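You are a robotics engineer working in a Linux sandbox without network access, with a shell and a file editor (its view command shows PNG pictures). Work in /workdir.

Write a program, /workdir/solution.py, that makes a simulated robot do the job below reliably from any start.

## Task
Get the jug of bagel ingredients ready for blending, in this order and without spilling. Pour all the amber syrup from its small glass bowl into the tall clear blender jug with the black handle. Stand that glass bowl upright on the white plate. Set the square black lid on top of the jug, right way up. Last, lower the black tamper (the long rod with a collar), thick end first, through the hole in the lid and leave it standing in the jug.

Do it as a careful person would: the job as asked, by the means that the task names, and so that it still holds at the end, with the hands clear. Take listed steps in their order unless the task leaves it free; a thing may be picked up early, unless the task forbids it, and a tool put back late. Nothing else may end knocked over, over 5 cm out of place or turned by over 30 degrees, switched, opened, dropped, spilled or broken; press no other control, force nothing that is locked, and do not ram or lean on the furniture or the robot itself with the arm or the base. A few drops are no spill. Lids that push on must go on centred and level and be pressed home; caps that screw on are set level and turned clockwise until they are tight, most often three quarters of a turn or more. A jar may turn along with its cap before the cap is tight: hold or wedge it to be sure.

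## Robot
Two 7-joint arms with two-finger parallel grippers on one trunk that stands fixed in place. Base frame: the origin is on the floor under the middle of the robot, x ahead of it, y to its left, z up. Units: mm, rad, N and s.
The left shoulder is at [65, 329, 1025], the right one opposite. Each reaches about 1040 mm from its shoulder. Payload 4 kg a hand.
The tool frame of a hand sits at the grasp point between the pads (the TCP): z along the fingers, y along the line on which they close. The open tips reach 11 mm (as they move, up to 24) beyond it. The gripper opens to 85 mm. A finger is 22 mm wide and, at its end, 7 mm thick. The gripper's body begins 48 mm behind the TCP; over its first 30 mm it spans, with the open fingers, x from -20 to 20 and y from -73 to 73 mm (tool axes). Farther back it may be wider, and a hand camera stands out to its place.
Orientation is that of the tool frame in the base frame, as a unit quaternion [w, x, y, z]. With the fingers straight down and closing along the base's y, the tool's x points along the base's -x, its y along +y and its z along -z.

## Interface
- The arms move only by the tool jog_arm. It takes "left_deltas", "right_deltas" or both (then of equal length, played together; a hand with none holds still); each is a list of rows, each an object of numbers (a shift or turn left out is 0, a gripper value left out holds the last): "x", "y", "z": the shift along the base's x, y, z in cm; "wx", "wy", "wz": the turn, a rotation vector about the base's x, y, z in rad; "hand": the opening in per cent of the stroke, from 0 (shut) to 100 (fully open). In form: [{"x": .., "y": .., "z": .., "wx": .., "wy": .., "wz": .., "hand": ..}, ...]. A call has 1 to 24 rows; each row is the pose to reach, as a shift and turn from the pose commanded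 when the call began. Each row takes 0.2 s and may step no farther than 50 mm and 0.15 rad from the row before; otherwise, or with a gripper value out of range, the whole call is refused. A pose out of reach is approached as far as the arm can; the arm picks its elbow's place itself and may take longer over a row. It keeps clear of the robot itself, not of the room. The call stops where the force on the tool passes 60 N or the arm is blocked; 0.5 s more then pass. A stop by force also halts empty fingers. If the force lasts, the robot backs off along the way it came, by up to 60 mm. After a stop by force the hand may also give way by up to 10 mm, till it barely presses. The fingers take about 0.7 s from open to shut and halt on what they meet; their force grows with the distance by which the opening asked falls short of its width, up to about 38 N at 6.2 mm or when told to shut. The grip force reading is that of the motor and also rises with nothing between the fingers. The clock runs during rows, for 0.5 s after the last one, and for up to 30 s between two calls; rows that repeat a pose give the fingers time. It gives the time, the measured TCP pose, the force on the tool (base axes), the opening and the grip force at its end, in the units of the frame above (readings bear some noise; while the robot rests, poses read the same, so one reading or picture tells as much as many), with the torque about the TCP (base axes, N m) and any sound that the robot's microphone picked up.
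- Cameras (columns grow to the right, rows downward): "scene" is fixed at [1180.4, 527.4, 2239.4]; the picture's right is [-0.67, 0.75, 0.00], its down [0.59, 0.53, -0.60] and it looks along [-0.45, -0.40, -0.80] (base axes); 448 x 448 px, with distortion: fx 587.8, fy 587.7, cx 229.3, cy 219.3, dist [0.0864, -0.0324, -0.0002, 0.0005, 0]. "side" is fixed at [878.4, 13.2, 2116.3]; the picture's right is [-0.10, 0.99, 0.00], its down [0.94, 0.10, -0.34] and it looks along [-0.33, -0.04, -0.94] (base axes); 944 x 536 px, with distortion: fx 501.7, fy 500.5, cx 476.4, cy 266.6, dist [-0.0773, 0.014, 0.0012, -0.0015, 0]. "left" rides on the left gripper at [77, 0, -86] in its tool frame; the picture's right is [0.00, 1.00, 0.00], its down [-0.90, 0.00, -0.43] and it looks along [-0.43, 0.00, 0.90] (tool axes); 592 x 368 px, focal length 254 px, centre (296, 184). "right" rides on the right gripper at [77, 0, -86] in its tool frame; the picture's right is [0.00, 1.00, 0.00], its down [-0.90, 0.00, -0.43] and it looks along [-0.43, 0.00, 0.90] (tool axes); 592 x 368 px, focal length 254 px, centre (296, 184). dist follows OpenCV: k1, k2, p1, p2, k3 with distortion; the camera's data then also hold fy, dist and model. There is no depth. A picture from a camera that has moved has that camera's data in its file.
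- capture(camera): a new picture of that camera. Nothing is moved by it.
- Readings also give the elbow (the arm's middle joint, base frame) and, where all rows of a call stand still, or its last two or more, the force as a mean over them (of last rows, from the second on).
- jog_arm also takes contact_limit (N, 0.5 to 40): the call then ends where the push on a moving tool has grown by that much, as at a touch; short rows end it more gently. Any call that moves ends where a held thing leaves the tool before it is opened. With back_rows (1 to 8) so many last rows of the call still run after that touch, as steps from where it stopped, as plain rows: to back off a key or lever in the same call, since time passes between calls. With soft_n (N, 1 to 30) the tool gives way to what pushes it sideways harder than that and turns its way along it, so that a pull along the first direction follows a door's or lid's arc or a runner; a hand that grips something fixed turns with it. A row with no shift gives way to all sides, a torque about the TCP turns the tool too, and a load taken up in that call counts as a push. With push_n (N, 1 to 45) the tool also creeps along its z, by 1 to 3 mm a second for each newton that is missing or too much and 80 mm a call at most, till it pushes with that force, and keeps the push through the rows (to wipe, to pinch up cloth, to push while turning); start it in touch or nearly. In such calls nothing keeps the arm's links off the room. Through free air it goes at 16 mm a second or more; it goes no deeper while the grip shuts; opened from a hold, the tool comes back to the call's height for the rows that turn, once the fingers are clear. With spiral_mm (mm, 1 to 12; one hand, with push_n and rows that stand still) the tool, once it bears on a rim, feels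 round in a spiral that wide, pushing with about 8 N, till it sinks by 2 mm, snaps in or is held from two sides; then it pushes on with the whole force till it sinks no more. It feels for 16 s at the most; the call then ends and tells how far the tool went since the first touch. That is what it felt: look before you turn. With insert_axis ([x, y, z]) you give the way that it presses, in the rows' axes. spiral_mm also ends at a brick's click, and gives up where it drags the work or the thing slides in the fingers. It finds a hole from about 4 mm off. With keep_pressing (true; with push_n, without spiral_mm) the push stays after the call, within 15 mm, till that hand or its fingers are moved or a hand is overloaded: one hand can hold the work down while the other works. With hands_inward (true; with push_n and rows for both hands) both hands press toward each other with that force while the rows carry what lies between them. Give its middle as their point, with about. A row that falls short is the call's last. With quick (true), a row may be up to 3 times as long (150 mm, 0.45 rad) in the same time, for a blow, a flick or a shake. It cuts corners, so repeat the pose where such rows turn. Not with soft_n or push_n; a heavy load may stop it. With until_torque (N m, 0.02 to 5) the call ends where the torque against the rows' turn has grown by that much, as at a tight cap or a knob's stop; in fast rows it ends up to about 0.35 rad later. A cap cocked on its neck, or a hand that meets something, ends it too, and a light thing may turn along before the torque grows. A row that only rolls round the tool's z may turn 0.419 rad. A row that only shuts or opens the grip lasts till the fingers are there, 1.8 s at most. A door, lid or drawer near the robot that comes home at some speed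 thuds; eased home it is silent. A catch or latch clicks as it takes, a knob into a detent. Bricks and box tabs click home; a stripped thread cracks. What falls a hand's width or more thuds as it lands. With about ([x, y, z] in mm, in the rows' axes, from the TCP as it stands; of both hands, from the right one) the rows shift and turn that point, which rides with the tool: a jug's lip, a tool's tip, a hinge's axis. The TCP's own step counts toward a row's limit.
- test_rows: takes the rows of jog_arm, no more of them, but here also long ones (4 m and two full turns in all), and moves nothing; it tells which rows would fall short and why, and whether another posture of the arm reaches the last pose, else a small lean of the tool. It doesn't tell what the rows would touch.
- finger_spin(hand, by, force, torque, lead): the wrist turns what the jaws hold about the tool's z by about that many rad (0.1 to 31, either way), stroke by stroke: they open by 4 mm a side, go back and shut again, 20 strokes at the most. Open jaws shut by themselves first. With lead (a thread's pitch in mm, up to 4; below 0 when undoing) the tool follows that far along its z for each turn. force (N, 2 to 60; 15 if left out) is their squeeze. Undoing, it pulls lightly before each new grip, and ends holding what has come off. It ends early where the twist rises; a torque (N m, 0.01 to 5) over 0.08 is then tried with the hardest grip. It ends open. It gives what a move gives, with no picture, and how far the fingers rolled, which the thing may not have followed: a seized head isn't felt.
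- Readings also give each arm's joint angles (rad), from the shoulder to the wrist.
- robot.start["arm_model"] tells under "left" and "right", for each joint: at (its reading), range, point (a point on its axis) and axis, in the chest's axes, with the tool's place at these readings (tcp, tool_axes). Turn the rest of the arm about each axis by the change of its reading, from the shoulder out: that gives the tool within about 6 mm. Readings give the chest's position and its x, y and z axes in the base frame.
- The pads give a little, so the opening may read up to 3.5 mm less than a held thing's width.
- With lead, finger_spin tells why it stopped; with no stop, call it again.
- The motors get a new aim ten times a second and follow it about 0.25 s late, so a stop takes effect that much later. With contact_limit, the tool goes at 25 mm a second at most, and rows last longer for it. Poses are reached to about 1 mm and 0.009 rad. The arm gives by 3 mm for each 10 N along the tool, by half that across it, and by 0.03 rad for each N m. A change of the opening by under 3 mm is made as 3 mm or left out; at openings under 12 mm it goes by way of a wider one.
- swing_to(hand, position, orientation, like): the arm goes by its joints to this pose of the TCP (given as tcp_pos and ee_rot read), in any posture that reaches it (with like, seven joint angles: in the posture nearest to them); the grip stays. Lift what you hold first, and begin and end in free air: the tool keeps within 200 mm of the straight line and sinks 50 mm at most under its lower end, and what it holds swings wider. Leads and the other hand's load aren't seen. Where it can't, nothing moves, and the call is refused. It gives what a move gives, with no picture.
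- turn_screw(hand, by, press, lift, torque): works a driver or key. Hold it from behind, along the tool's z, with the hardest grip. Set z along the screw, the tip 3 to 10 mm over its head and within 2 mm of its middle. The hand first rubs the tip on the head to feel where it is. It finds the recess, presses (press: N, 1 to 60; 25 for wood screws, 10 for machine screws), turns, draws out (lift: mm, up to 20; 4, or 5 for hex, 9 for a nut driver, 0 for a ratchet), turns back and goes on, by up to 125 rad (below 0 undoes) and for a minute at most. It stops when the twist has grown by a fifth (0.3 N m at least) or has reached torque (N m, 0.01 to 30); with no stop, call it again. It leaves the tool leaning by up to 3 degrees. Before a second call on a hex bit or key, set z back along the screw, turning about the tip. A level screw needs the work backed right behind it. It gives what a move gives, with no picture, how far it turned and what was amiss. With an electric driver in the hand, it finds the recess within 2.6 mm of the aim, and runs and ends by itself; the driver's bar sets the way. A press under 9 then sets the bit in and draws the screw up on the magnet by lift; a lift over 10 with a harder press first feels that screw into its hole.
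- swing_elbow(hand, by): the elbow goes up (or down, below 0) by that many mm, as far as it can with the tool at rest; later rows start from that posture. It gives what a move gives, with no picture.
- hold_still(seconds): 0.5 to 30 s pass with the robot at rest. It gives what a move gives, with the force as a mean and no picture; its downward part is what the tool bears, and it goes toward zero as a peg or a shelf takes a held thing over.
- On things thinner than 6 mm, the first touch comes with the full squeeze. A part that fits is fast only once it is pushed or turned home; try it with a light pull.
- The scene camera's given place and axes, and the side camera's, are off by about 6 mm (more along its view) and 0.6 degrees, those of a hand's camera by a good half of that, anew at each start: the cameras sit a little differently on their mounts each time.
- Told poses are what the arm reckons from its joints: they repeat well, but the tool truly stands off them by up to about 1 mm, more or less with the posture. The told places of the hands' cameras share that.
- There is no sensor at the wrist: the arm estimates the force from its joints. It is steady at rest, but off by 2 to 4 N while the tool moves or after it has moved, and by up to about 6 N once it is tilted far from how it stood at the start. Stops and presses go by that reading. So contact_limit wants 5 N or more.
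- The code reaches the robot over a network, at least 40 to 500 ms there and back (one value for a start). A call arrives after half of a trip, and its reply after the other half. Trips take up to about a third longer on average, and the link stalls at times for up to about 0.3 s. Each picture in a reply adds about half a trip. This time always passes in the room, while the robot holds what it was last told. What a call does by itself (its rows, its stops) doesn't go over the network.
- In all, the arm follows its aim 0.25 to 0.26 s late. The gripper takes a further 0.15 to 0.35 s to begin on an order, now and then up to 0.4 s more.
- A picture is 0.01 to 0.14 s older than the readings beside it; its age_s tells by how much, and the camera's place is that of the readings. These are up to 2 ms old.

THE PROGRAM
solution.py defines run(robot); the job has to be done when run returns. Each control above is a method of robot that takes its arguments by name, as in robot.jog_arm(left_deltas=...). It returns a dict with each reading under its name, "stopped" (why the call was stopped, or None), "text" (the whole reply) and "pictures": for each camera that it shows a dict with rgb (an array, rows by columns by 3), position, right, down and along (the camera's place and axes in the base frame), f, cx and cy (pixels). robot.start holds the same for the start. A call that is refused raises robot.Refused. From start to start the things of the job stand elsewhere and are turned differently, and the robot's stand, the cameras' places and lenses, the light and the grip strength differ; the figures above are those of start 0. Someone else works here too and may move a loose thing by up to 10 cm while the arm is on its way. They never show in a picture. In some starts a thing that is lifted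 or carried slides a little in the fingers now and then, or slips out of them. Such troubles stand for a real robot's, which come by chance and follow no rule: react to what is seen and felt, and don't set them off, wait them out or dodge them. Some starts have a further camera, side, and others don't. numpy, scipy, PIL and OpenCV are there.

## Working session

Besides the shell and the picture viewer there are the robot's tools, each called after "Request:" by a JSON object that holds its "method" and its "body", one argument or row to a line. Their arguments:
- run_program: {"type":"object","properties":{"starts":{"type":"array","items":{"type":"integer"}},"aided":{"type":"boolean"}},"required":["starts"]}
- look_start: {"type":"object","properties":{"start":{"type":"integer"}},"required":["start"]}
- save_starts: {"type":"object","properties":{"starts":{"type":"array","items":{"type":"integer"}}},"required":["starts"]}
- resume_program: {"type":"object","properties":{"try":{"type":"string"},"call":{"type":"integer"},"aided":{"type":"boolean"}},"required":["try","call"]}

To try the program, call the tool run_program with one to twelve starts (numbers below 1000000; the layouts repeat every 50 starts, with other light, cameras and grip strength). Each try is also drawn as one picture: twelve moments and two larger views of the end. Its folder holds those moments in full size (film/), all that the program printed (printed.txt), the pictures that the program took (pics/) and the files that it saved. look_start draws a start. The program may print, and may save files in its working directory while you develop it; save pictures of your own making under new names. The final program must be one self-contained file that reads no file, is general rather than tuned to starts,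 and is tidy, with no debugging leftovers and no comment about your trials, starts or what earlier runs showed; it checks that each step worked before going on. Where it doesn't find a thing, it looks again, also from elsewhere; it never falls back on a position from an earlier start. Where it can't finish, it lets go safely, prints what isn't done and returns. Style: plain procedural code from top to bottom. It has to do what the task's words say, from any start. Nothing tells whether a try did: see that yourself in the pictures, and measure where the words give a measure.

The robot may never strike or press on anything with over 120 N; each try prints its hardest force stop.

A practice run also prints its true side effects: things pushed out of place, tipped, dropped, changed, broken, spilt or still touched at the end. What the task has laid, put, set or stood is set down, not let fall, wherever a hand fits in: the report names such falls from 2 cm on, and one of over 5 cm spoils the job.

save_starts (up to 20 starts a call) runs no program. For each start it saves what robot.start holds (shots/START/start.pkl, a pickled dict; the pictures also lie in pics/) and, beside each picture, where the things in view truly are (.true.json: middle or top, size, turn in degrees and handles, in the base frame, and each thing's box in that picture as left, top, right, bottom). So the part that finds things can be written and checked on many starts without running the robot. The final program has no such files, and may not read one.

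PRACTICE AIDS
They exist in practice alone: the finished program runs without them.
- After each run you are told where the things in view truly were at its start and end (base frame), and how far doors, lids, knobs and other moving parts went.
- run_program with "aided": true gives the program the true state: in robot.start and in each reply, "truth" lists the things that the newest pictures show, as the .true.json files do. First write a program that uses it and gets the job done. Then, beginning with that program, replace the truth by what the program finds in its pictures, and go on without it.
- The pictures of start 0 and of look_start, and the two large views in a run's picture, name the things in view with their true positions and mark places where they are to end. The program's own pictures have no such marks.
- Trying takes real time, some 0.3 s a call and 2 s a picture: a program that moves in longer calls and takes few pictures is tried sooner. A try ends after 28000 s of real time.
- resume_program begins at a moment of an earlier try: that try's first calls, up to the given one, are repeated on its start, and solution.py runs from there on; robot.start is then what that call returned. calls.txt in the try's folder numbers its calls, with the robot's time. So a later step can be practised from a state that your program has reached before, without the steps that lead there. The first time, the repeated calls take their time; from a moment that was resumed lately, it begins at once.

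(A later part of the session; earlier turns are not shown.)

```bash
cd /workdir; cat dev/job.py
```

```text
# ---------------------------------------------------------------- keeping track of the things

SURE, GOOD, LIKELY = 0.85, 0.65, 0.5  # shares of a thing's outline that lie on edges
RESTING = [15, 15, 1e-6, 1e-6, 1e-6, 0.2]  # how a fit may move a thing that stands on something,
GRIPPED = [5, 1, 5, 0.025, 0.15, 0.025]  # one that can slide between the pads
SETTLED = [4, 4, 4, 0.05, 0.05, 0.05]  # and one that was let go
EASY_POSTURE = [-0.3, -0.27, 0.05, 1.6, -0.55, 1.35, 0.9]


def on_jug(name):
    return name in WORLD and WORLD[name][2, 3] > COUNTER + 70


def on_plate(pose):
    return np.linalg.norm(pose[:2, 3] - WORLD["plate"][:2, 3]) < 50


def footing(name, pose):
    """The point under the middle of a thing that rests in a pose."""
    return (pose @ inverse(SHAPES[name]["rest"]))[:3, 3]


def grounded(name):
    """The pose in which a thing last rested on the worktop or, for one on the jug, a pose at the jug's foot."""
    return shift([*WORLD[name][:2, 3], COUNTER]) @ SHAPES[name]["rest"] if on_jug(name) else WORLD[name]


def around(name, pose):
    """Corners of the part of the worktop to which a thing may have been moved from a pose."""
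    return footing(name, pose)[:2] - 150, footing(name, pose)[:2] + 150


def shape_of(name, pose=None):
    """A thing's shape as it shows now: the lid gives in the grip and sinks into the jug, and the empty bowl
    shows by its bright rim or, against the white plate, by its tint."""
    shape = SHAPES[name]
    if name == "lid" == HELD.get("name"):
        squeeze = np.diag([1, min(finger_gap(HELD["hand"]) / shape["width"], 1), 1, 1])
        return dict(shape, bodies=[apply(inverse(HELD["grip"]) @ squeeze @ HELD["grip"], b) for b in shape["bodies"]])
    if name == "lid" and on_jug(name):
        return dict(shape, sunk=24)
    if name == "bowl" and STATE["poured"]:
        against_plate = pose is not None and on_plate(pose) and not HELD
        return dict(EMPTY_BOWL, vague=0.8) if against_plate else dict(EMPTY_BOWL, rim=shape["rim"])
    return shape


def best_fit(name, views, guesses, frame, spread):
    """Fits a thing from the first guess and, unless that fits well, from the others. Gives its pose and share."""
    views, shape = [hide_others(view, name, guesses[0]) for view in views], shape_of(name, guesses[0])
    pose, share = fit_pose(views, guesses[0], shape, frame, spread, 4)
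    for guess in guesses:
        if share < SURE:
            other, other_share = fit_pose(views, guess, shape, frame, spread, 12)
            pose, share = (other, other_share) if other_share > share + 0.08 else (pose, share)
    report("fit", name, pose, share, views)
    return pose, share


def fit_resting(name, views, guess):
    if name == "bowl" and STATE["poured"]:
        guess = shift([*guess[:2, 3], COUNTER + PLATE_FLOOR * on_plate(guess)])
    return best_fit(name, views, [guess], shift(footing(name, guess)), RESTING)


def recognise(name, views, corners):
    """Searches a part of the worktop for a thing. Gives the best fitting pose and its share."""
    fits = [(None, 0.0)]
    for score, guess in search([hide_others(view, name) for view in views], shape_of(name), *corners):
        if score > 0.1 and fits[-1][1] < GOOD:
            debug("  candidate", name, score)
            fits.append(fit_resting(name, views, guess))
    return max(fits, key=lambda fit: fit[1])


def note(name, pose):
    """Records where a thing stands. What is on the jug goes along with it."""
    for rider in [rider for rider in WORLD if name == "jug" and on_jug(rider)]:
        WORLD[rider] = pose @ inverse(WORLD["jug"]) @ WORLD[rider]
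    WORLD[name] = pose


def viewpoints(point, distance, yaws, pitches):
    """Goals from which the hand camera sees a point a little beyond the fingers."""
    goals = []
    for yaw in yaws:
        for pitch in pitches:
            T = aimed(point, yaw, pitch)
            sight = T[:3, :3] @ [-np.sin(0.3), 0, np.cos(0.3)]
            goals.append([shift(-distance * sight - T[:3, :3] @ CAMERA_AT) @ T])
    return goals


def draw_back(hand):
    """Takes an empty hand high up and out to the side, far from all things."""
    side = SIDE[hand]
    travel(hand, [[aimed([x, y * side, 1380], yaw * side, pitch)] for x, y in ((340, 520), (440, 620))
                  for yaw in (-0.3, 0.5) for pitch in (0.5, 0.9, 1.3)], opening=85)


def overlook(hand):
    """Takes an empty hand to where it sees its half of the worktop, if it can in a posture far from joint ends."""
    side = SIDE[hand]
    goals = [[aimed([420 - 40 * k, (310 + 40 * k) * side, 1280], -0.5 * side, 0.75)] for k in range(3)]
    _, cost, q = plan(hand, tool_pose(hand), joints(hand), goals[:1], obstacles())
    if cost[0] >= UNUSABLE or np.abs(q[0] - EASY_POSTURE).max() > 0.9:
        with suppress(NoWay, STATE["robot"].Refused):
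            draw_back(hand)
            order("swing_to", hand=hand, position=STATE["reply"][hand + "_tcp_pos"],
                  orientation=STATE["reply"][hand + "_ee_rot"], like=EASY_POSTURE)
            debug("swung", hand, joints(hand))
    travel(hand, goals, opening=85, surcharge=lambda index, q: 3 * index)
    debug("overlook", hand, joints(hand))


def watch(hand, height, pitch):
    """Takes an empty hand to where it sees the jug from its side, with a given height in mid view."""
    yaws = -SIDE[hand] * np.array([0.5, 0.8, 1.1, 1.4])
    goals = viewpoints(apply(WORLD["jug"], height * Z), 380, yaws, [pitch, pitch + 0.15])
    if finger_gap(hand) < 80 or min(apart(tool_pose(hand), goal[0]) for goal in goals) > 25:
        travel(hand, goals, opening=85, surcharge=lambda index, q: 1.5 * (3 - index // 2) + index % 2)


def look_closer(name, camera, hands):
    """Takes a hand's camera to the spots where a fixed camera suggests a thing. Gives its pose and share."""
    for _, guess in search([hide_others(look(camera), name)], shape_of(name), *WORKTOP, count=3):
        spot = footing(name, guess)
        hand = max(hands, key=lambda hand: SIDE[hand] * spot[1])
        try:
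            travel(hand, viewpoints(spot, 480, bearing(spot - shoulder(hand)) + np.array([-0.5, 0, 0.5]), [0.75, 1]))
        except NoWay:
            continue
        pose, share = recognise(name, [look(hand)], around(name, guess))
        if share >= LIKELY:
            return pose, share
    return None, 0.0


def find(name, views=None):
    """Searches for a thing from above, first near its last place, then wherever the fixed cameras suggest."""
    empty = [hand for hand in SIDE if hand != HELD.get("hand")]
    if views is None:
        for hand in empty:
            overlook(hand)
        views = [look(hand) for hand in SIDE]
    pose, share = None, 0.0
    if name in WORLD:
        WORLD[name] = grounded(name)
        pose, share = recognise(name, views, around(name, WORLD[name]))
    if share < LIKELY:
        pose, share = recognise(name, views, WORKTOP)
    for camera in STATE["robot"].start["pictures"]:
        if share < LIKELY and camera not in SIDE:
            pose, share = look_closer(name, camera, empty)
    if share < LIKELY:
        raise Stuck("the %s is nowhere to be seen" % name)
    debug("found", name, footing(name, pose), share)
    note(name, pose)


def stayed(name, views, tolerance):
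    """Looks for a thing on the worktop till it is found. Tells whether it is still where it was taken to be,
    and the working hand has not had to leave in search of it."""
    before = WORLD[name]
    pose, share = fit_resting(name, views, before)
    if share < GOOD:
        other, other_share = recognise(name, views, around(name, before))
        pose, share = (other, other_share) if other_share > share + 0.15 else (pose, share)
    if share < LIKELY:
        find(name)
        return bool(HELD) and apart(before, WORLD[name]) <= tolerance
    note(name, pose)
    return apart(before, pose) <= tolerance


def see_grip(views):
    """Measures how the held thing sits in the fingers. Tells whether the views show it."""
    tool = tool_pose(HELD["hand"])
    slides = [turn(angle * Y) for angle in (0, 0.2, -0.2, 0.4, -0.4)] + [shift(14 * v) for v in (X, -X, Z)]
    pose, share = best_fit(HELD["name"], views, [tool @ slide @ HELD["grip"] for slide in slides], tool, GRIPPED)
    if share >= LIKELY:
        HELD["grip"] = inverse(tool) @ pose
    return share >= LIKELY


def see_settled(name):
    """Looks with both hand cameras at a thing that was let go on the jug. Tells whether it is there."""
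    guesses = [raised(WORLD[name], height) for height in (0, 12, -12)]
    frame = WORLD[name] @ shift(SHAPES[name]["balls"][:, :3].mean(axis=0))
    views = [look(hand) for hand in SIDE]
    pose, share = best_fit(name, views, guesses, frame, SETTLED)
    if share >= LIKELY:
        WORLD[name] = pose
    return share >= LIKELY


def survey():
    """Calibrates each hand camera on the worktop and finds all the things."""
    last = []
    for hand, side in SIDE.items():
        STATE["mount"].pop(hand, None)
        views = [look(hand)]
        stations = [[[aimed([440, 345 * side, 1160], 0, 0.3) @ turn(roll * Z)] for roll in (-1.5, 1.5)],
                    [[aimed([430, 345 * side, 1130], 0, 0.65)]]]
        for goals in stations:
            travel(hand, goals, opening=85)
            views.append(look(hand))
        overlook(hand)
        views.append(look(hand))
        mount, matches = fit_mount(views)
        debug("mount", hand, mount[:3], np.degrees(mount[3:]), matches)
        if matches < 60:
            raise Stuck("the %s camera cannot be calibrated on the worktop" % hand)
        STATE["mount"][hand] = mount
        last.append(remounted(views[-1], mount))
    for name in SHAPES:
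        find(name, last)


# ---------------------------------------------------------------- picking up and setting down

def hand_for(name):
    if HELD.get("name") == name:
        return HELD["hand"]
    return "left" if footing(name, WORLD[name])[1] > 0 else "right"


def lift_clear(hand):
    """Lifts the held thing, and takes it away from the jug where that stands close by."""
    balls = load_balls(HELD["name"], held_pose())
    gaps = [room_left(part[None, :3], part[3], posts_of("jug")) for part in balls]
    away = unit((balls[np.argmin(gaps), :3] - WORLD["jug"][:3, 3]) * [1, 1, 0] + 1e-6)
    aside = shift(away * (0 if on_jug(HELD["name"]) else np.clip(35 - min(gaps), 0, 70)))
    start = tool_pose(hand)
    follow(hand, [raised(start, 12), aside @ raised(start, 25), aside @ raised(start, 60)], 0.3)


def pick_up(hand, name, grasps, opening, next_poses=None):
    """Takes a thing by one of the grasps: pairs of a turn that leaves it alike and a tool pose in its frame.

    Of next_poses, to which it may be carried afterwards, one must then be in reach, at best also after a slide."""
    def carrying_cost(index, q):
        spin, grasp = grasps[index]
        start = raised(WORLD[name] @ spin @ grasp, 60)
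        q, _ = solve(hand, q[None], start[None], 6)
        goals = [[pose @ grasp, pose @ grasp @ turn(-slide * Y)] for pose in next_poses for slide in (0, 0.1)]
        _, cost, _ = plan(hand, start, q[0], goals, obstacles([name]), load_balls(name, inverse(grasp)))
        return min(cost[::2].min() + 20, cost[1::2].min())

    for _ in range(6):
        goals = [[backed(WORLD[name] @ spin @ grasp, back) for back in (110, 75, 40, 15)] for spin, grasp in grasps]
        skip = [name, "jug"] if on_jug(name) else [name]
        spin, grasp = grasps[travel(hand, goals, skip, opening=opening, surcharge=next_poses and carrying_cost)]
        if not on_jug(name):
            if not stayed(name, [look(hand)], 20):
                continue
            follow(hand, [backed(WORLD[name] @ spin @ grasp, 55)], 0.5)
            if not stayed(name, [look(hand)], 6):
                follow(hand, [backed(tool_pose(hand), 50)], 0.5)
                continue
        target = WORLD[name] @ spin @ grasp
        follow(hand, [backed(target, 40)], 0.4)
        for _ in range(2):
            if apart(tool_pose(hand), target) > 3:
                follow(hand, [target], 0.1, contact_limit=7)
        if apart(tool_pose(hand), target) < 6 and is_gripped(name, set_fingers(hand, 0)):
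            HELD.update(hand=hand, name=name, grip=inverse(tool_pose(hand)) @ WORLD[name] @ spin)
            debug("gripped", name, finger_gap(hand), STATE["reply"][hand + "_finger_force"])
            lift_clear(hand)
            see_grip([look(hand)])
            return
        set_fingers(hand, opening)
        follow(hand, [backed(target, 100)], 0.4)
    raise Stuck("the %s cannot be gripped" % name)


def line_up(hand, places, place_stayed, far, near):
    """Brings the held thing over one of the places, first far and then near above it, measuring both afresh
    until they are in line. Gives that place, or None where it has to be tried again."""
    if not place_stayed([look(OTHER[hand])], 40):
        return None
    k = travel(hand, [[tool_for(raised(place, far))] for place in places()], pace=0.6)
    for _ in range(5):
        views = [look(camera) for camera in SIDE]
        if not see_grip(views) or not place_stayed(views, 20):
            break
        place = places()[k]
        level = held_pose()[2, 3] - place[2, 3]
        debug("off", (inverse(place) @ held_pose())[:3, 3], np.degrees(turn_vector(inverse(place) @ held_pose())))
        if level < near + 8 and apart(held_pose(), raised(place, level)) < 3.5:
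            return place
        follow(hand, [tool_for(raised(place, max(level, near + 8))), tool_for(raised(place, near))], 0.25)
    follow(hand, [raised(tool_pose(hand), 25)], 0.3)
    return None


def lower(hand, place, slack):
    """Lowers the held thing onto a place till it goes no deeper. Tells whether it is then within slack of it."""
    above = held_pose()[2, 3] - place[2, 3]
    follow(hand, [tool_for(raised(place, above))], 0.2)
    for _ in range(4):
        follow(hand, [raised(tool_pose(hand), -above - 8)], 0.11 if above > 50 else 0.05, contact_limit=6)
        before, above = above, held_pose()[2, 3] - place[2, 3]
        debug("lowered", above, STATE["reply"][hand + "_force"])
        if above < 2 or before - above < 2:
            break
    return abs(above) < slack


def release(hand, opening, back=90):
    """Opens the fingers and draws them away from the thing."""
    WORLD[HELD["name"]] = held_pose()
    HELD.clear()
    set_fingers(hand, opening)
    follow(hand, [backed(tool_pose(hand), back)], 0.4)


# ---------------------------------------------------------------- the bowl

BOWL_OPENING = 32
# Tilts of the bowl in degrees, each with the place of its lip: beside and above the middle of the jug's mouth.
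POUR = [(8, 36, 72), (22, 18, 66), (40, -2, 56), (60, -8, 44), (80, -8, 36), (100, -8, 34), (118, -8, 38)]
# Ways to pour: the hand's heading off the line from its shoulder, and how much it spares the arm's reach.
POUR_WAYS = [(yaw, sparing) for sparing in (0, 1) for yaw in np.arange(-0.75, 0.8, 0.15)]


def hold_bowl():
    """Pinches the bowl's wall, with the pads leaning as it does. Gives the hand."""
    hand = hand_for("bowl")
    if not HELD:
        wall = shift([0, -39.5 * SIDE[hand], 47])
        grasp = wall @ turn(0.11 * SIDE[hand] * X) @ aimed([-5, 0, 5], 0, 0.75)
        WORLD["bowl"] = shift(WORLD["bowl"][:3, 3])
        pick_up(hand, "bowl", [(turn(yaw * SIDE[hand] * Z), grasp) for yaw in np.arange(-1.8, 1.0, 0.3)], BOWL_OPENING)
    return hand


def pouring_path(hand, yaw, sparing):
    """Tool poses that tip the held bowl about its lip, over the middle of the jug or a little nearer."""
    side, towards = SIDE[hand], bearing(WORLD["jug"][:3, 3] - shoulder(hand))
    mouth = shift(apply(WORLD["jug"], JUG_HEIGHT * Z) - 15 * sparing * heading(towards)) @ turn((towards + yaw) * Z)
    return [tool_for(mouth @ shift([0, side * beside, above]) @ turn(-0.15 * sparing * Y)
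                     @ turn(-side * np.radians(tilt) * X) @ shift([0, -side * BOWL_RADIUS, -BOWL_HEIGHT]))
            for tilt, beside, above in POUR]


def syrup_left(view):
    """The share of the held bowl's bottom that looks amber."""
    pixels = project(view, apply(held_pose(), np.concatenate([ring(radius, 6) for radius in (4, 9, 14, 19)])))
    debug("syrup left", sample(view["amber"], pixels)[sample(view["free"], pixels) > 0].sum() / len(pixels))
    return sample(view["amber"], pixels)[sample(view["free"], pixels) > 0].sum() / len(pixels)


def over_plate(hand):
    """Brings the held bowl level over the plate. Gives its pose to be, in the plate's frame, and a view."""
    for _ in range(4):
        towards = bearing(WORLD["plate"][:3, 3] - shoulder(hand))
        spots = [0 * X] + [-26 * heading(towards + angle) for angle in (0, 1.6, -1.6)]
        stands = [shift(spot + PLATE_FLOOR * Z) @ turn(yaw * Z) for spot in spots
                  for yaw in towards + np.arange(-0.9, 1.3, 0.3)]
        WORLD["plate"] = shift(WORLD["plate"][:3, 3])
        goals = [[tool_for(raised(WORLD["plate"] @ stand, height)) for height in (100, 60, 25)] for stand in stands]
        stand = stands[travel(hand, goals, ["plate"], 0.6, surcharge=lambda index, q: 8 * stands[index][:2, 3].any())]
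        view = look(hand)
        see_grip([view])
        if stayed("plate", [view], 30):
            return stand, view
    raise Stuck("the plate does not stay in place")


def over_jug(hand, shunned):
    """Brings the held bowl over the jug, slightly tipped. Gives the index of the way to pour and its path."""
    for _ in range(8):
        watch(OTHER[hand], 210, 1.3)
        if not stayed("jug", [look(OTHER[hand])], 40):
            continue
        k = travel(hand, [pouring_path(hand, *way) for way in POUR_WAYS], pace=0.5,
                   surcharge=lambda index, q: shunned[index])
        grip = HELD["grip"]
        see_grip([look(hand)])
        if apart(grip, HELD["grip"]) > 6 or not stayed("jug", [look(OTHER[hand])], 25):
            continue
        path = pouring_path(hand, *POUR_WAYS[k])
        follow(hand, path[:2], 0.3)
        if stayed("jug", [look(OTHER[hand])], 12):
            return k, path
        follow(hand, path[:1], 0.3)
    raise Stuck("the bowl cannot be brought over the jug")


def pour_syrup():
    watch(OTHER[hand_for("bowl")], 210, 1.3)
    hand = hold_bowl()
    shunned = np.abs(POUR_WAYS) @ [6, 4]
    for _ in range(4):
        k, path = over_jug(hand, shunned)
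        tipped = follow(hand, path[2:], 0.3)
        STATE["poured"] = True
        order("hold_still", seconds=25)
        feel_grip()
        snapshot(hand)
        reached = np.argmin([apart(tool_pose(hand), T) for T in path])
        follow(hand, path[reached::-1], 0.5)
        if tipped and syrup_left(over_plate(hand)[1]) < 0.15:
            return
        shunned[k] += 20
    raise Stuck("the bowl could not be emptied into the jug")


def set_bowl_down(hand):
    """Lowers the held bowl onto the plate and looks where it then stands, or keeps it if it doesn't get there."""
    stand, _ = over_plate(hand)
    follow(hand, [tool_for(raised(WORLD["plate"] @ stand, 35))], 0.4)
    view = look(hand)
    see_grip([view])
    if stayed("plate", [view], 15):
        stand = shift(WORLD["plate"][:3, 3]) @ stand
        follow(hand, [tool_for(raised(stand, 14))], 0.2)
        if lower(hand, stand, 8):
            release(hand, BOWL_OPENING)
            stayed("bowl", [look(hand)], 0)
            return
    follow(hand, [raised(tool_pose(hand), 60)], 0.4)


def stand_bowl():
    for tries in range(6):
        if not HELD and on_plate(WORLD["bowl"]):
            return
        if tries < 5:
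            set_bowl_down(hold_bowl())
    raise Stuck("the bowl does not come to rest on the plate")


# ---------------------------------------------------------------- the lid

LID_OPENING = 60


def lid_seats():
    return [WORLD["jug"] @ shift((JUG_HEIGHT - LID_SINKS) * Z) @ CORNERWISE @ turn(k * np.pi / 2 * Z) for k in range(4)]


def lid_is_seated():
    """Tells whether the lid sits in the jug's rim. Where it is not on the jug, it is searched for."""
    if not see_settled("lid"):
        find("lid")
        return False
    offset = min((inverse(seat) @ WORLD["lid"] for seat in lid_seats()), key=lambda T: apart(T, np.eye(4)))
    debug("lid seat", offset[:3, 3], np.degrees(turn_vector(offset)))
    return np.linalg.norm(offset[:2, 3]) < 9 and offset[2, 3] < 4 and tilt_of(offset) < 0.11


def seat_lid(hand):
    """Lowers the held lid into the jug's rim. Where it catches, it is tried again a little aside."""
    asides = [2.5 * v for v in (0 * X, X, Y, -X, -Y, X + Y, -X - Y, X - Y, Y - X)]
    for _ in range(12):
        watch(OTHER[hand], 250, 1.3)
        seat = line_up(hand, lid_seats, lambda views, tolerance: stayed("jug", views, tolerance), 42, 22)
        if seat is not None:
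            if lower(hand, shift(asides[0]) @ seat, 6):
                return
            asides.append(asides.pop(0))
            follow(hand, [raised(tool_pose(hand), 25)], 0.3)
    raise Stuck("the lid does not go into the rim")


def fit_lid():
    grasps = [(turn(half * Z), aimed([4.5 - 10 * pitch, 43 * side, LID_HEIGHT - 20 + 22 * pitch], 0, pitch))
              for half in (0, np.pi) for side in (1, -1) for pitch in (0.45, 0.6, 0.75)]
    hand = hand_for("lid")
    for tries in range(4):
        if on_jug("lid") and lid_is_seated():
            return
        if tries < 3:
            hand = hand if on_jug("lid") else hand_for("lid")
            watch(OTHER[hand], 250, 1.3)
            pick_up(hand, "lid", grasps, LID_OPENING, [raised(seat, 42) for seat in lid_seats()])
            seat_lid(hand)
            release(hand, LID_OPENING)
    raise Stuck("the lid does not sit in the rim")


# ---------------------------------------------------------------- the tamper

TAMPER_OPENING = 62


def lid_hole():
    """The middle of the lid's hole, level with its top."""
    return apply(WORLD["lid"], 40 * Z) + (LID_HEIGHT - 40) * Z


def lid_stayed(views, tolerance):
    """Tells whether the lid on the jug is where it was. Where too little of it shows, the jug tells."""
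    before = WORLD["lid"]
    pose, share = fit_resting("lid", views, before)
    if share < LIKELY:
        return stayed("jug", views, tolerance)
    note("jug", pose @ inverse(before) @ WORLD["jug"])
    return apart(before, pose) <= tolerance


def tamper_is_in():
    """Tells whether the tamper stands in the lid's hole. Where it is not on the jug, it is searched for."""
    if not see_settled("tamper"):
        find("tamper")
        return False
    offset = apply(WORLD["tamper"], COLLAR_AT * Z) - lid_hole()
    debug("tamper seat", offset, np.degrees(tilt_of(WORLD["tamper"])))
    return np.linalg.norm(offset) < 14 and tilt_of(WORLD["tamper"]) < 0.2


def hold_tamper(hand):
    """Takes the tamper by its handle and turns it upright, thick end down, away from the jug."""
    grasp = aimed(224 * Z, 0, np.pi / 2 - 0.25)
    spins = [turn(angle * Z) for angle in np.arange(0, 2 * np.pi, 0.2)]
    pick_up(hand, "tamper", [(spin, grasp) for spin in spins if (WORLD["tamper"] @ spin @ grasp)[2, 2] < -0.72],
            TAMPER_OPENING)
    follow(hand, [raised(tool_pose(hand), 40)], 0.4)
    spots = block((480, 560, 640), SIDE[hand] * np.array([300, 400]), (COUNTER + 130, COUNTER + 250))
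    travel(hand, [[tool_for(shift(spot) @ turn(yaw * Z))] for spot in spots for yaw in (-0.5, 0, 0.5)], pace=0.5)
    see_grip([look(hand)])


def feed_tamper(hand):
    """Lowers the held tamper through the lid's hole till its collar rests on the lid."""
    def stands():
        yaws = bearing(lid_hole() - shoulder(hand)) + np.arange(-0.6, 0.7, 0.3)
        return [shift(lid_hole()) @ turn(yaw * Z) for yaw in yaws]

    for _ in range(6):
        watch(OTHER[hand], 340, 1.5)
        stand = line_up(hand, stands, lid_stayed, 40, 12)
        if stand is not None:
            if lower(hand, raised(stand, -COLLAR_AT), 10):
                return
            follow(hand, [raised(tool_pose(hand), stand[2, 3] + 40 - held_pose()[2, 3])], 0.3)
    raise Stuck("the tamper does not go through the lid")


def insert_tamper():
    for tries in range(3):
        if on_jug("tamper") and tamper_is_in():
            return
        if tries < 2 and not on_jug("tamper"):
            hand = hand_for("tamper")
            watch(OTHER[hand], 340, 1.5)
            hold_tamper(hand)
            feed_tamper(hand)
            release(hand, TAMPER_OPENING + 8, 100)
    raise Stuck("the tamper does not stand in the jug")


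# ---------------------------------------------------------------- the job

def recover():
    """Finds out where a thing has gone that slipped out of the fingers."""
    hand, name, pose = HELD["hand"], HELD["name"], held_pose()
    HELD.clear()
    set_fingers(hand, 60)
    follow(hand, [backed(tool_pose(hand), 60)], 0.4)
    if name != "bowl" and np.linalg.norm(pose[:2, 3] - WORLD["jug"][:2, 3]) < 40:
        fallen = pose[2, 3] - (lid_seats()[0][2, 3] if name == "lid" else lid_hole()[2] - COLLAR_AT)
        WORLD[name] = raised(pose, -fallen)
    else:
        middle = apply(pose, SHAPES[name]["balls"][:, :3].mean(axis=0))
        WORLD[name] = shift([*(middle - footing(name, WORLD[name]))[:2], 0]) @ WORLD[name]
        find(name)


def let_go():
    """Sets the held thing back where it was picked up or, where that is hemmed in, on a free spot close by."""
    hand, name = HELD["hand"], HELD["name"]
    asides = [0 * X] + [reach * heading(angle) for reach in (35, 100, 200) for angle in np.linspace(-1.57, 1.57, 5)]
    for aside in asides:
        places = [shift(aside) @ grounded(name) @ turn(angle * Z) for angle in np.arange(0, 6, np.pi / 8)]
        with suppress(NoWay):
            k = travel(hand, [[tool_for(raised(place, height)) for height in (50, 18)] for place in places], pace=0.5)
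            see_grip([look(hand)])
            if lower(hand, places[k], 6.5):
                release(hand, SHAPES[name]["width"] + 24)
                return
            follow(hand, [raised(tool_pose(hand), 40)], 0.3)
    raise Stuck("there is no free spot for the %s" % name)


def free_hand():
    """Sets a held thing down, or looks for it if it has slipped out. Tells whether the job can go on."""
    try:
        with suppress(Slipped):
            if HELD:
                feel_grip()
                let_go()
        if HELD:
            recover()
    except (Stuck, STATE["robot"].Refused) as trouble:
        print("Giving up: %s." % trouble)
        return False
    return True


def clear_hands():
    for hand in SIDE:
        draw_back(hand)


def run(robot):
    STATE.update(robot=robot, reply=robot.start, mount={}, poured=False,
                 arm={hand: arm_model(robot.start, hand) for hand in SIDE})
    WORLD.clear()
    HELD.clear()
    steps = [(survey, "finding the things"), (pour_syrup, "pouring the syrup"),
             (stand_bowl, "standing the bowl on the plate"), (fit_lid, "setting the lid on the jug"),
             (insert_tamper, "lowering the tamper through the lid"), (clear_hands, "drawing the hands well back")]
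    for _ in range(6):
        try:
            while steps:
                debug("==", steps[0][1])
                steps[0][0]()
                steps.pop(0)
            print("Done.")
            return
        except (Stuck, robot.Refused) as trouble:
            debug("SLIP or setback", trouble)
            print("Setback in %s: %s." % (steps[0][1], trouble))
        if not free_hand():
            break
    print("Not done: %s." % ", ".join(words for _, words in steps))
```

View /workdir/runs/031_start127/film.png

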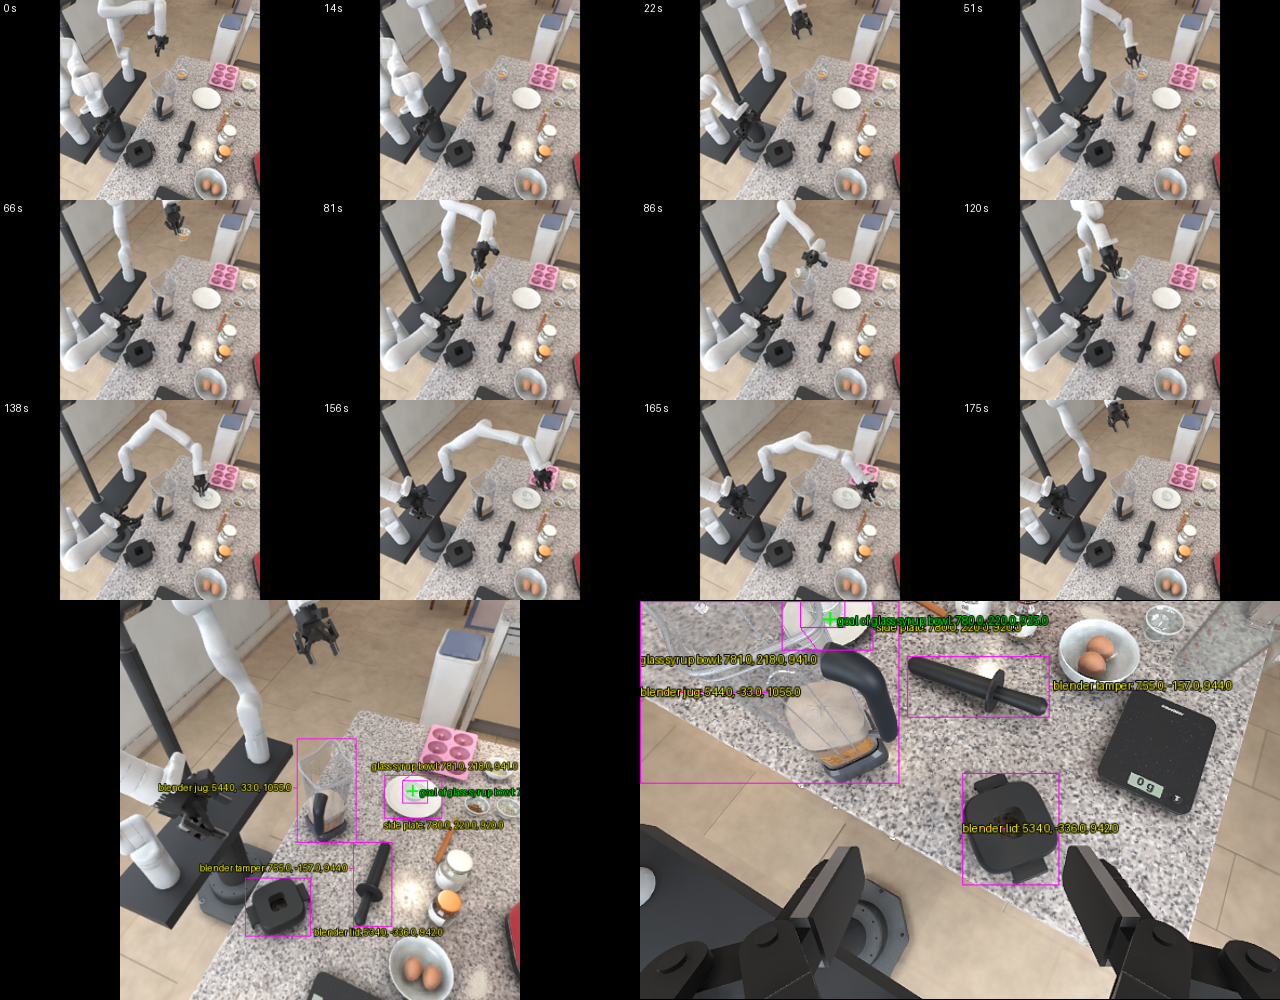

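```bash
cd /workdir; cat dev/motion.py
```

```text
"""Pours the syrup into the blender jug, stands its bowl on the plate, and fits the lid and the tamper.

Things are found by fitting their outlines to the pictures of the hand cameras. One hand works while
the other watches the jug. Lengths are in mm, angles in rad, and poses are 4 x 4 matrices in the base frame.
"""
from contextlib import suppress

import cv2
import numpy as np
from scipy.optimize import least_squares
from scipy.spatial.transform import Rotation

X, Y, Z = np.eye(3)
SIDE = {"left": 1.0, "right": -1.0}
OTHER = {"left": "right", "right": "left"}
CAMERA_AT = np.array([77.0, 0.0, -86.0])

STATE = {}  # the robot, its latest readings and its arm and camera models
WORLD = {}  # the pose in which each thing was last seen
HELD = {}  # the hand that holds a thing, the thing's name and its pose in the tool frame


class Stuck(Exception):
    """A step that could not be done."""


class NoWay(Stuck):
    """An arm has no clear way to its goals."""


class Slipped(Stuck):
    """The held thing has left the fingers."""


# ---------------------------------------------------------------- geometry

def unit(v):
    v = np.asarray(v, float)
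    return v / np.linalg.norm(v, axis=-1, keepdims=True)


def heading(angle):
    return np.array([np.cos(angle), np.sin(angle), 0.0])


def bearing(v):
    return np.arctan2(v[1], v[0])


def shift(v):
    T = np.eye(4)
    T[:3, 3] = v
    return T


def turn(vector):
    T = np.eye(4)
    T[:3, :3] = cv2.Rodrigues(np.asarray(vector, float))[0]
    return T


def turn_vector(T):
    return Rotation.from_matrix(T[..., :3, :3]).as_rotvec()


def apply(T, points):
    return np.asarray(points, float) @ T[:3, :3].T + T[:3, 3]


def inverse(T):
    return np.linalg.inv(T)


def tilt_of(T):
    return np.arccos(np.clip(T[2, 2], -1, 1))


def apart(a, b):
    """How far two poses differ: the distance plus the way that the turn moves a point 80 mm out."""
    return np.linalg.norm(a[:3, 3] - b[:3, 3]) + 80 * np.linalg.norm(turn_vector(inverse(a) @ b))


def raised(T, height):
    return shift(height * Z) @ T


def backed(T, distance):
    return T @ shift(-distance * Z)


def aimed(point, yaw, pitch):
    """Tool pose whose fingers lean from straight down towards yaw, with the camera on top."""
    return shift(point) @ turn(yaw * Z) @ turn(-pitch * Y) @ turn(np.pi * X)


def sweep(a, b, count, via=()):
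    """Poses from a (left out) to b that turn evenly while they pass through the points via."""
    points = np.array([a[:3, 3], *via, b[:3, 3]])
    gone = np.r_[0, np.cumsum(np.linalg.norm(np.diff(points, axis=0), axis=1) + 1e-3)]
    parts = np.arange(1, count + 1) / count
    poses = np.tile(np.eye(4), (count, 1, 1))
    poses[:, :3, :3] = Rotation.from_rotvec(parts[:, None] * turn_vector(b @ inverse(a))).as_matrix() @ a[:3, :3]
    poses[:, :3, 3] = np.transpose([np.interp(parts * gone[-1], gone, points[:, k]) for k in range(3)])
    return list(poses)


def ring(radius, z, power=2.0, count=40):
    """Points on a level circle or, with a higher power, on a rounded square."""
    a = np.arange(count) * 2 * np.pi / count
    c, s = np.cos(a), np.sin(a)
    r = radius / (np.abs(c) ** power + np.abs(s) ** power) ** (1 / power)
    return np.c_[r * c, r * s, np.full(count, float(z))]


def stack(profile, power=2.0):
    return np.concatenate([ring(radius, z, power) for radius, z in profile])


def block(xs, ys, zs):
    return np.array([[x, y, z] for x in xs for y in ys for z in zs], float)


def ball(centre, radius):
    return centre + radius * stack([(np.cos(a), np.sin(a)) for a in np.linspace(-1.3, 1.3, 7)])[::2]


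# ---------------------------------------------------------------- the things

COUNTER = 910.0
WORKTOP = np.array([[380.0, -675.0], [980.0, 675.0]])
JUG_HEIGHT, LID_HEIGHT, LID_SINKS, COLLAR_AT = 289.0, 64.0, 15.0, 191.0
BOWL_HEIGHT, BOWL_RADIUS, PLATE_FLOOR = 50.0, 42.0, 7.0
CORNERWISE = turn(np.pi / 4 * Z)
HANDLE = [ball([r, 0, z], radius) for r, z, radius in
          ((83.4, 238.6, 19.2), (108.6, 228.7, 16.4), (111.9, 208.2, 14.5), (106.2, 126, 14.8), (99.2, 100, 12))]
BOWL_GLASS = stack([(25, 0), (BOWL_RADIUS, 30), (BOWL_RADIUS, BOWL_HEIGHT)])
JUG_GLASS = np.r_[apply(CORNERWISE, stack([(53, 42), (69, JUG_HEIGHT)], 4.5)), ring(15, JUG_HEIGHT) - 97 * X]

# Each thing in its own frame. bodies: convex parts that make its outline. rim: a bright line that stands in for
# the outline. vague: how well the outline is known. filling and glass: what hides and what blurs its far parts.
# glare: the height from which it shines at a low sight. look: its colour. rest and yaws: its poses on the
# worktop. balls: its bulk. width: its thickness where it is gripped.
SHAPES = {
    "jug": {
        "bodies": [apply(CORNERWISE, stack([(57.6, 0), (57.5, 28), (50.3, 41)], 6.2))]
        + [np.r_[a, b] for a, b in zip(HANDLE, HANDLE[1:])],
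        "filling": [apply(CORNERWISE, stack([(53, 44), (60, 140), (62, 200)], 4.5))], "glass": [JUG_GLASS],
        "look": "dark", "rest": np.eye(4), "yaws": np.radians(np.arange(0, 360, 12))},
    "lid": {
        "bodies": [stack([(66.9, 25), (64.2, 59), (60.9, LID_HEIGHT)], 4.1), stack([(56.9, 0), (57.4, 25)], 3.9)]
        + [block((s * a, s * 85.5), (-26.5, 26.5), (z, 54)) for s in (1, -1) for a, z in ((60, 48), (79.6, 24))],
        "glare": 53, "look": "dark", "rest": np.eye(4), "yaws": np.radians(np.arange(0, 180, 15)),
        "balls": np.c_[np.r_[block((-33, 33), (-33, 33), [34]), block((-55, 55), [0], [34])], np.full(6, 38)],
        "width": 38.7},
    "tamper": {
        "bodies": [stack([(7.9, 0), (14.2, 6), (17.4, 15), (19.6, COLLAR_AT)]),
                   stack([(39.6, COLLAR_AT), (39.6, 195.6)]), stack([(12.7, 195.6), (14.6, 260)]),
                   stack([(14.6, 260), (16.3, 279.4), (13.5, 290), (8.4, 295)])],
        "look": "dark", "rest": shift(34 * Z) @ turn((np.pi / 2 - 0.124) * Y) @ shift(-147.5 * Z),
        "yaws": np.radians(np.arange(0, 360, 10)),
        "balls": np.c_[block([0], [0], (18, 55, 95, 135, 193, 275)), (20, 20, 22, 22, 40, 20)], "width": 28},
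    "bowl": {
        "bodies": [stack([(22, 4), (30, 16)])], "rim": ring(40.5, BOWL_HEIGHT - 1, count=72),
        "look": "amber", "rest": np.eye(4), "yaws": [0], "balls": np.array([[0, 0, 38, 46]]), "width": 6},
    "plate": {"bodies": [stack([(99, 19)])], "vague": 0.8, "look": "white", "rest": np.eye(4), "yaws": [0]},
}
EMPTY_BOWL = {"bodies": [stack([(25, 0), (39, 30), (41.3, 49)])], "look": "greenish", "rest": np.eye(4), "yaws": [0]}

# Upright posts (x, y, z of the top, radius) in each thing's frame that the arms keep clear of.
POSTS = {"jug": [[0, 0, JUG_HEIGHT, 84], [-85, 0, JUG_HEIGHT, 28], [108, 0, 258, 22]],
         "lid": [[0, 0, LID_HEIGHT, 88]], "bowl": [[0, 0, BOWL_HEIGHT, 44]], "plate": [[0, 0, 20, 100]],
         "tamper": [[0, 0, 20, 22], [0, 0, 110, 22], [0, 0, 193, 40], [0, 0, 280, 20]]}


# ---------------------------------------------------------------- arm model and path checks

# Balls (x, y, z, radius) in the tool frame that cover the wrist, camera and gripper.
HAND_BALLS = np.array([
    [0, 0, -300, 52], [0, 0, -245, 50], [0, 0, -195, 46], [0, 0, -150, 44], [0, 0, -110, 42],
    [62, 25, -125, 34], [62, -25, -125, 34], [72, 0, -100, 26],
    [0, 45, -65, 26], [0, -45, -65, 26], [0, 42, -30, 20], [0, -42, -30, 20],
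    [0, 0, 8, 14]], float)
UNUSABLE = 100.0


def arm_model(start, hand):
    told = start["arm_model"][hand]
    origin, axes = np.array(start["chest position"]), np.array(start["chest axes"])
    axis = unit(np.array(told["axis"]) @ axes)
    tool = shift(origin + np.array(told["tcp"]) @ axes)
    tool[:3, :3] = Rotation.from_matrix((np.array(told["tool_axes"]) @ axes).T).as_matrix()
    return {"at": np.array(told["at"]), "range": np.array(told["range"]), "axis": axis, "tool": tool,
            "point": origin + np.array(told["point"]) @ axes,
            "skew": np.cross(np.eye(3)[None], axis[:, None])}


def shoulder(hand):
    return STATE["arm"][hand]["point"][1]


def joints(hand):
    return np.array(STATE["reply"][hand + "_joint angles"], float)


def forward(hand, q):
    """Tool poses, joint points and joint axes for a batch of postures."""
    arm = STATE["arm"][hand]
    T = np.tile(np.eye(4), (len(q), 1, 1))
    points, axes = np.zeros((2, len(q), 7, 3))
    for i in range(7):
        points[:, i] = T[:, :3, :3] @ arm["point"][i] + T[:, :3, 3]
        axes[:, i] = T[:, :3, :3] @ arm["axis"][i]
        a, K = (q[:, i] - arm["at"][i])[:, None, None], arm["skew"][i]
        T[:, :3, :3] = T[:, :3, :3] @ (np.eye(3) + np.sin(a) * K + (1 - np.cos(a)) * (K @ K))
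        T[:, :3, 3] = points[:, i] - T[:, :3, :3] @ arm["point"][i]
    return T @ arm["tool"], points, axes


def solve(hand, q, goals, rounds):
    """Moves a batch of postures to tool poses, shunning joint ends. Gives postures and misses."""
    low, high = STATE["arm"][hand]["range"].T
    for k in range(rounds + 1):
        T, points, axes = forward(hand, q)
        error = np.c_[(goals[:, :3, 3] - T[:, :3, 3]) / 300,
                      turn_vector(goals[:, :3, :3] @ T[:, :3, :3].transpose(0, 2, 1))]
        if k == rounds:
            return q, 300 * np.linalg.norm(error, axis=1)
        Jt = np.concatenate([np.cross(axes, T[:, None, :3, 3] - points) / 300, axes], axis=2)
        J = Jt.transpose(0, 2, 1)
        drift = 0.2 * (k < rounds - 1) * (np.exp((low - q) / 0.25) - np.exp((q - high) / 0.25))
        rest = np.linalg.solve(J @ Jt + 1e-3 * np.eye(6), error[..., None] - J @ drift[..., None])
        dq = drift + (Jt @ rest)[..., 0]
        q = np.clip(q + dq / np.maximum(1, np.abs(dq).max(axis=1) / 0.4)[:, None], low, high)


def arm_balls(hand, q, load=None):
    """Centres and radii of balls that cover the arm, its hand and the balls of a load."""
    T, points, _ = forward(hand, q)
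    carried = HAND_BALLS if load is None else np.r_[HAND_BALLS, load]
    links = [points[:, a] + s * (points[:, b] - points[:, a])
             for a, b in ((1, 3), (3, 5)) for s in (0.2, 0.4, 0.6, 0.8, 1.0)]
    centres = np.concatenate([np.stack(links, axis=1),
                              carried[:, :3] @ T[:, :3, :3].transpose(0, 2, 1) + T[:, None, :3, 3]], axis=1)
    return centres, np.r_[np.full(len(links), 52.0), carried[:, 3]]


def load_balls(name, grip):
    balls = SHAPES[name]["balls"]
    return np.c_[apply(grip, balls[:, :3]), balls[:, 3]]


def posts_of(name):
    return np.array([[*(apply(WORLD[name], point) + (name == "tamper") * radius * Z), radius]
                     for *point, radius in POSTS[name]])


def obstacles(skip=()):
    """Posts for the counter, the robot's mast, the known things and the clutter behind them."""
    posts = [[1300, 0, COUNTER, 1000], [0, 0, 2500, 70]]
    for name in WORLD:
        if name not in skip and name != HELD.get("name"):
            posts.extend(posts_of(name))
    if WORLD:
        posts.append([max(pose[0, 3] for pose in WORLD.values()) + 135 + 5000, 0, COUNTER + 130, 5000])
    return np.array(posts, float)


def room_left(centres, radii, posts):
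    """Least gap between balls and posts."""
    beside = np.linalg.norm(centres[..., None, :2] - posts[:, :2], axis=-1) - posts[:, 3]
    above = centres[..., None, 2] - posts[:, 2]
    gap = np.where((beside > 0) & (above > 0), np.hypot(beside, above), np.maximum(beside, above))
    return (gap.min(axis=-1) - radii).min(axis=-1)


def rate_paths(hand, paths, q, posts, load=None):
    """Plays paths of equal length on the arm model, from posture q. Gives their costs and last postures."""
    paths = np.array(paths)
    low, high = STATE["arm"][hand]["range"].T
    others, other_radii = arm_balls(OTHER[hand], joints(OTHER[hand])[None])

    def clearance(postures):
        centres, radii = arm_balls(hand, postures, load)
        between = np.linalg.norm(centres[:, 4:, None] - others[0, 4:], axis=-1) - other_radii[4:] - radii[4:, None]
        return np.minimum(room_left(centres, radii, posts), between.min(axis=(1, 2)) - 30)

    least_gap = min(6, clearance(q[None])[0] - 3)
    least_margin = min(0.03, np.minimum(q - low, high - q).min() - 0.02)
    q = np.tile(q, (len(paths), 1))
    cost, faults = np.zeros((2, len(paths)))
    peaks = np.zeros((2, len(paths)))
    for k in range(paths.shape[1]):
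        before = q
        q, miss = solve(hand, q, paths[:, k], 4)
        gap, margin = clearance(q), np.minimum(q - low, high - q).min(axis=1)
        bend = np.minimum(np.abs(q[:, 5]), q[:, 3] - 0.15)
        strains = np.array([60 * np.clip(1 - margin / 0.35, 0, 1) ** 2 + 20 * np.clip(1 - bend / 0.4, 0, 1) ** 2,
                            60 * np.clip(1 - gap / 45, 0, 1) ** 2])
        faults += (miss > 4) | (gap < least_gap) | (margin < least_margin)
        cost += np.linalg.norm(q - before, axis=1) + 0.5 * strains.sum(axis=0) / paths.shape[1]
        peaks = np.maximum(peaks, strains * (k > 1))
    return np.minimum(cost + 0.2 * peaks.sum(axis=0), UNUSABLE - 1) + UNUSABLE * (faults > 0), q


def ways_between(hand, start, goal):
    """Some free-air paths of the tool from start to goal."""
    a, b = start[:3, 3], goal[:3, 3]
    aside, top = shoulder(hand) + [340, 30 * SIDE[hand], 200], max(a[2], b[2])
    vias = [[], [np.r_[a[:2], top], np.r_[b[:2], top]], [np.r_[a[:2], top + 60], np.r_[b[:2], top + 60]],
            [a - 90 * start[:3, 2], b - 90 * goal[:3, 2]], [(a + b) / 4 + aside / 2], [aside],
            [np.r_[(a[:2] + aside[:2]) / 2, top + 10]], [np.r_[(b[:2] + aside[:2]) / 2, top + 10]]]
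    low_end = min(a, b, key=lambda point: point[2])
    for step in (90 * Y, 150 * Y - 60 * X):
        out = low_end + step * [1, SIDE[hand], 1] + 20 * Z
        vias.append([out, np.r_[out[:2], top + 10]][::1 if low_end is a else -1])
    return [sweep(start, goal, 24, via) for via in vias]


def plan(hand, start, q, goals, posts, load=None):
    """The best way to each goal, itself a short path. Gives the ways, their costs and the last postures."""
    ways = np.array([ways_between(hand, start, goal[0]) for goal in goals])
    paths = [[*way, *goal[1:]] for options, goal in zip(ways, goals) for way in options]
    cost, q = rate_paths(hand, paths, q, posts, load)
    cost, q = cost.reshape(len(goals), -1), q.reshape(len(goals), -1, 7)
    best = np.arange(len(goals)), cost.argmin(axis=1)
    return ways[best], cost[best], q[best]


# ---------------------------------------------------------------- moving

def order(name, **arguments):
    reply = getattr(STATE["robot"], name)(**arguments)
    if "left_tcp_pos" in reply:
        STATE["reply"] = reply
    return reply


def tool_pose(hand):
    w, x, y, z = STATE["reply"][hand + "_ee_rot"]
    T = shift(STATE["reply"][hand + "_tcp_pos"])
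    T[:3, :3] = Rotation.from_quat([x, y, z, w]).as_matrix()
    return T


def finger_gap(hand):
    return STATE["reply"][hand + "_finger_gap"]


def held_pose():
    return tool_pose(HELD["hand"]) @ HELD["grip"]


def tool_for(pose):
    """The tool pose that brings the held thing to a pose."""
    return pose @ inverse(HELD["grip"])


def is_gripped(name, gap):
    return gap > 0.42 * SHAPES[name]["width"]


def feel_grip():
    if HELD and not is_gripped(HELD["name"], finger_gap(HELD["hand"])):
        raise Slipped("the %s slipped out of the fingers" % HELD["name"])


def next_rows(poses, pace):
    """Cuts the poses of up to 24 rows, eased at both ends, from a path. Gives them and the rest of the path."""
    poses = np.array(poses)
    moves = np.linalg.norm(np.diff(poses[:, :3, 3], axis=0), axis=1) / 44
    turns = np.linalg.norm(turn_vector(poses[1:, :3, :3] @ poses[:-1, :3, :3].transpose(0, 2, 1)), axis=1) / 0.13
    gone = np.r_[0, np.cumsum(np.maximum(moves, turns) / pace + 1e-6)]
    calls = np.ceil(gone[-1] / 22)
    length = gone[-1] / calls
    count = int(np.ceil(length)) + (2 if length > 1 else 0)
    steps = np.minimum(1, np.minimum(np.arange(count) + 0.5, count - np.arange(count) - 0.5) / 2)
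    cut = []
    for s in length * np.cumsum(steps) / steps.sum():
        i = min(np.searchsorted(gone, s, side="right") - 1, len(poses) - 2)
        part = (s - gone[i]) / (gone[i + 1] - gone[i])
        T = turn(part * turn_vector(poses[i + 1] @ inverse(poses[i]))) @ poses[i]
        T[:3, 3] = poses[i, :3, 3] + part * (poses[i + 1, :3, 3] - poses[i, :3, 3])
        cut.append(T)
    return cut, list(poses[i + 1:]) if calls > 1 else []


def follow(hand, poses, pace=1.0, opening=None, **options):
    """Takes the tool through the poses. Tells whether it got to the last one without a stop."""
    poses = list(poses)
    while poses:
        origin = tool_pose(hand)
        cut, poses = next_rows([origin] + poses, pace)
        rows = [dict(zip(("x", "y", "z", "wx", "wy", "wz"),
                         np.r_[(T[:3, 3] - origin[:3, 3]) / 10, turn_vector(T @ inverse(origin))].tolist()))
                for T in cut]
        if opening is not None:
            rows[0]["hand"] = opening / 0.85
        stopped = order("jog_arm", **{hand + "_deltas": rows}, **options)["stopped"]
        if stopped and HELD:
            order("hold_still", seconds=0.6)
        feel_grip()
        if stopped or apart(cut[-1], tool_pose(hand)) > 9:
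            debug("short", hand, stopped, (inverse(cut[-1]) @ tool_pose(hand))[:3, 3])
            return False
    return True


def set_fingers(hand, opening):
    order("jog_arm", **{hand + "_deltas": [{"hand": opening / 0.85}] * 4})
    return finger_gap(hand)


def travel(hand, goals, skip=(), pace=1.0, opening=None, surcharge=None):
    """Goes through free air to the start of the handiest goal, each a short path. Gives its index."""
    load = load_balls(HELD["name"], HELD["grip"]) if HELD.get("hand") == hand else None
    shunned = np.zeros(len(goals))
    for _ in range(4):
        ways, cost, q = plan(hand, tool_pose(hand), joints(hand), goals, obstacles(skip), load)
        if surcharge:
            cost = cost + [surcharge(i, q[i]) if cost[i] < UNUSABLE else 0 for i in range(len(goals))]
        best = np.argmin(cost + shunned)
        debug("travel", hand, best, cost[best].round(1), (cost < UNUSABLE).sum(), len(cost), goals[best][0][:3, 3])
        if cost[best] >= UNUSABLE:
            break
        if apart(tool_pose(hand), goals[best][0]) < 3 and opening is None or follow(hand, ways[best], pace, opening):
            return best
        shunned[best] += 10
    raise NoWay("the %s arm finds no clear way" % hand)
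```

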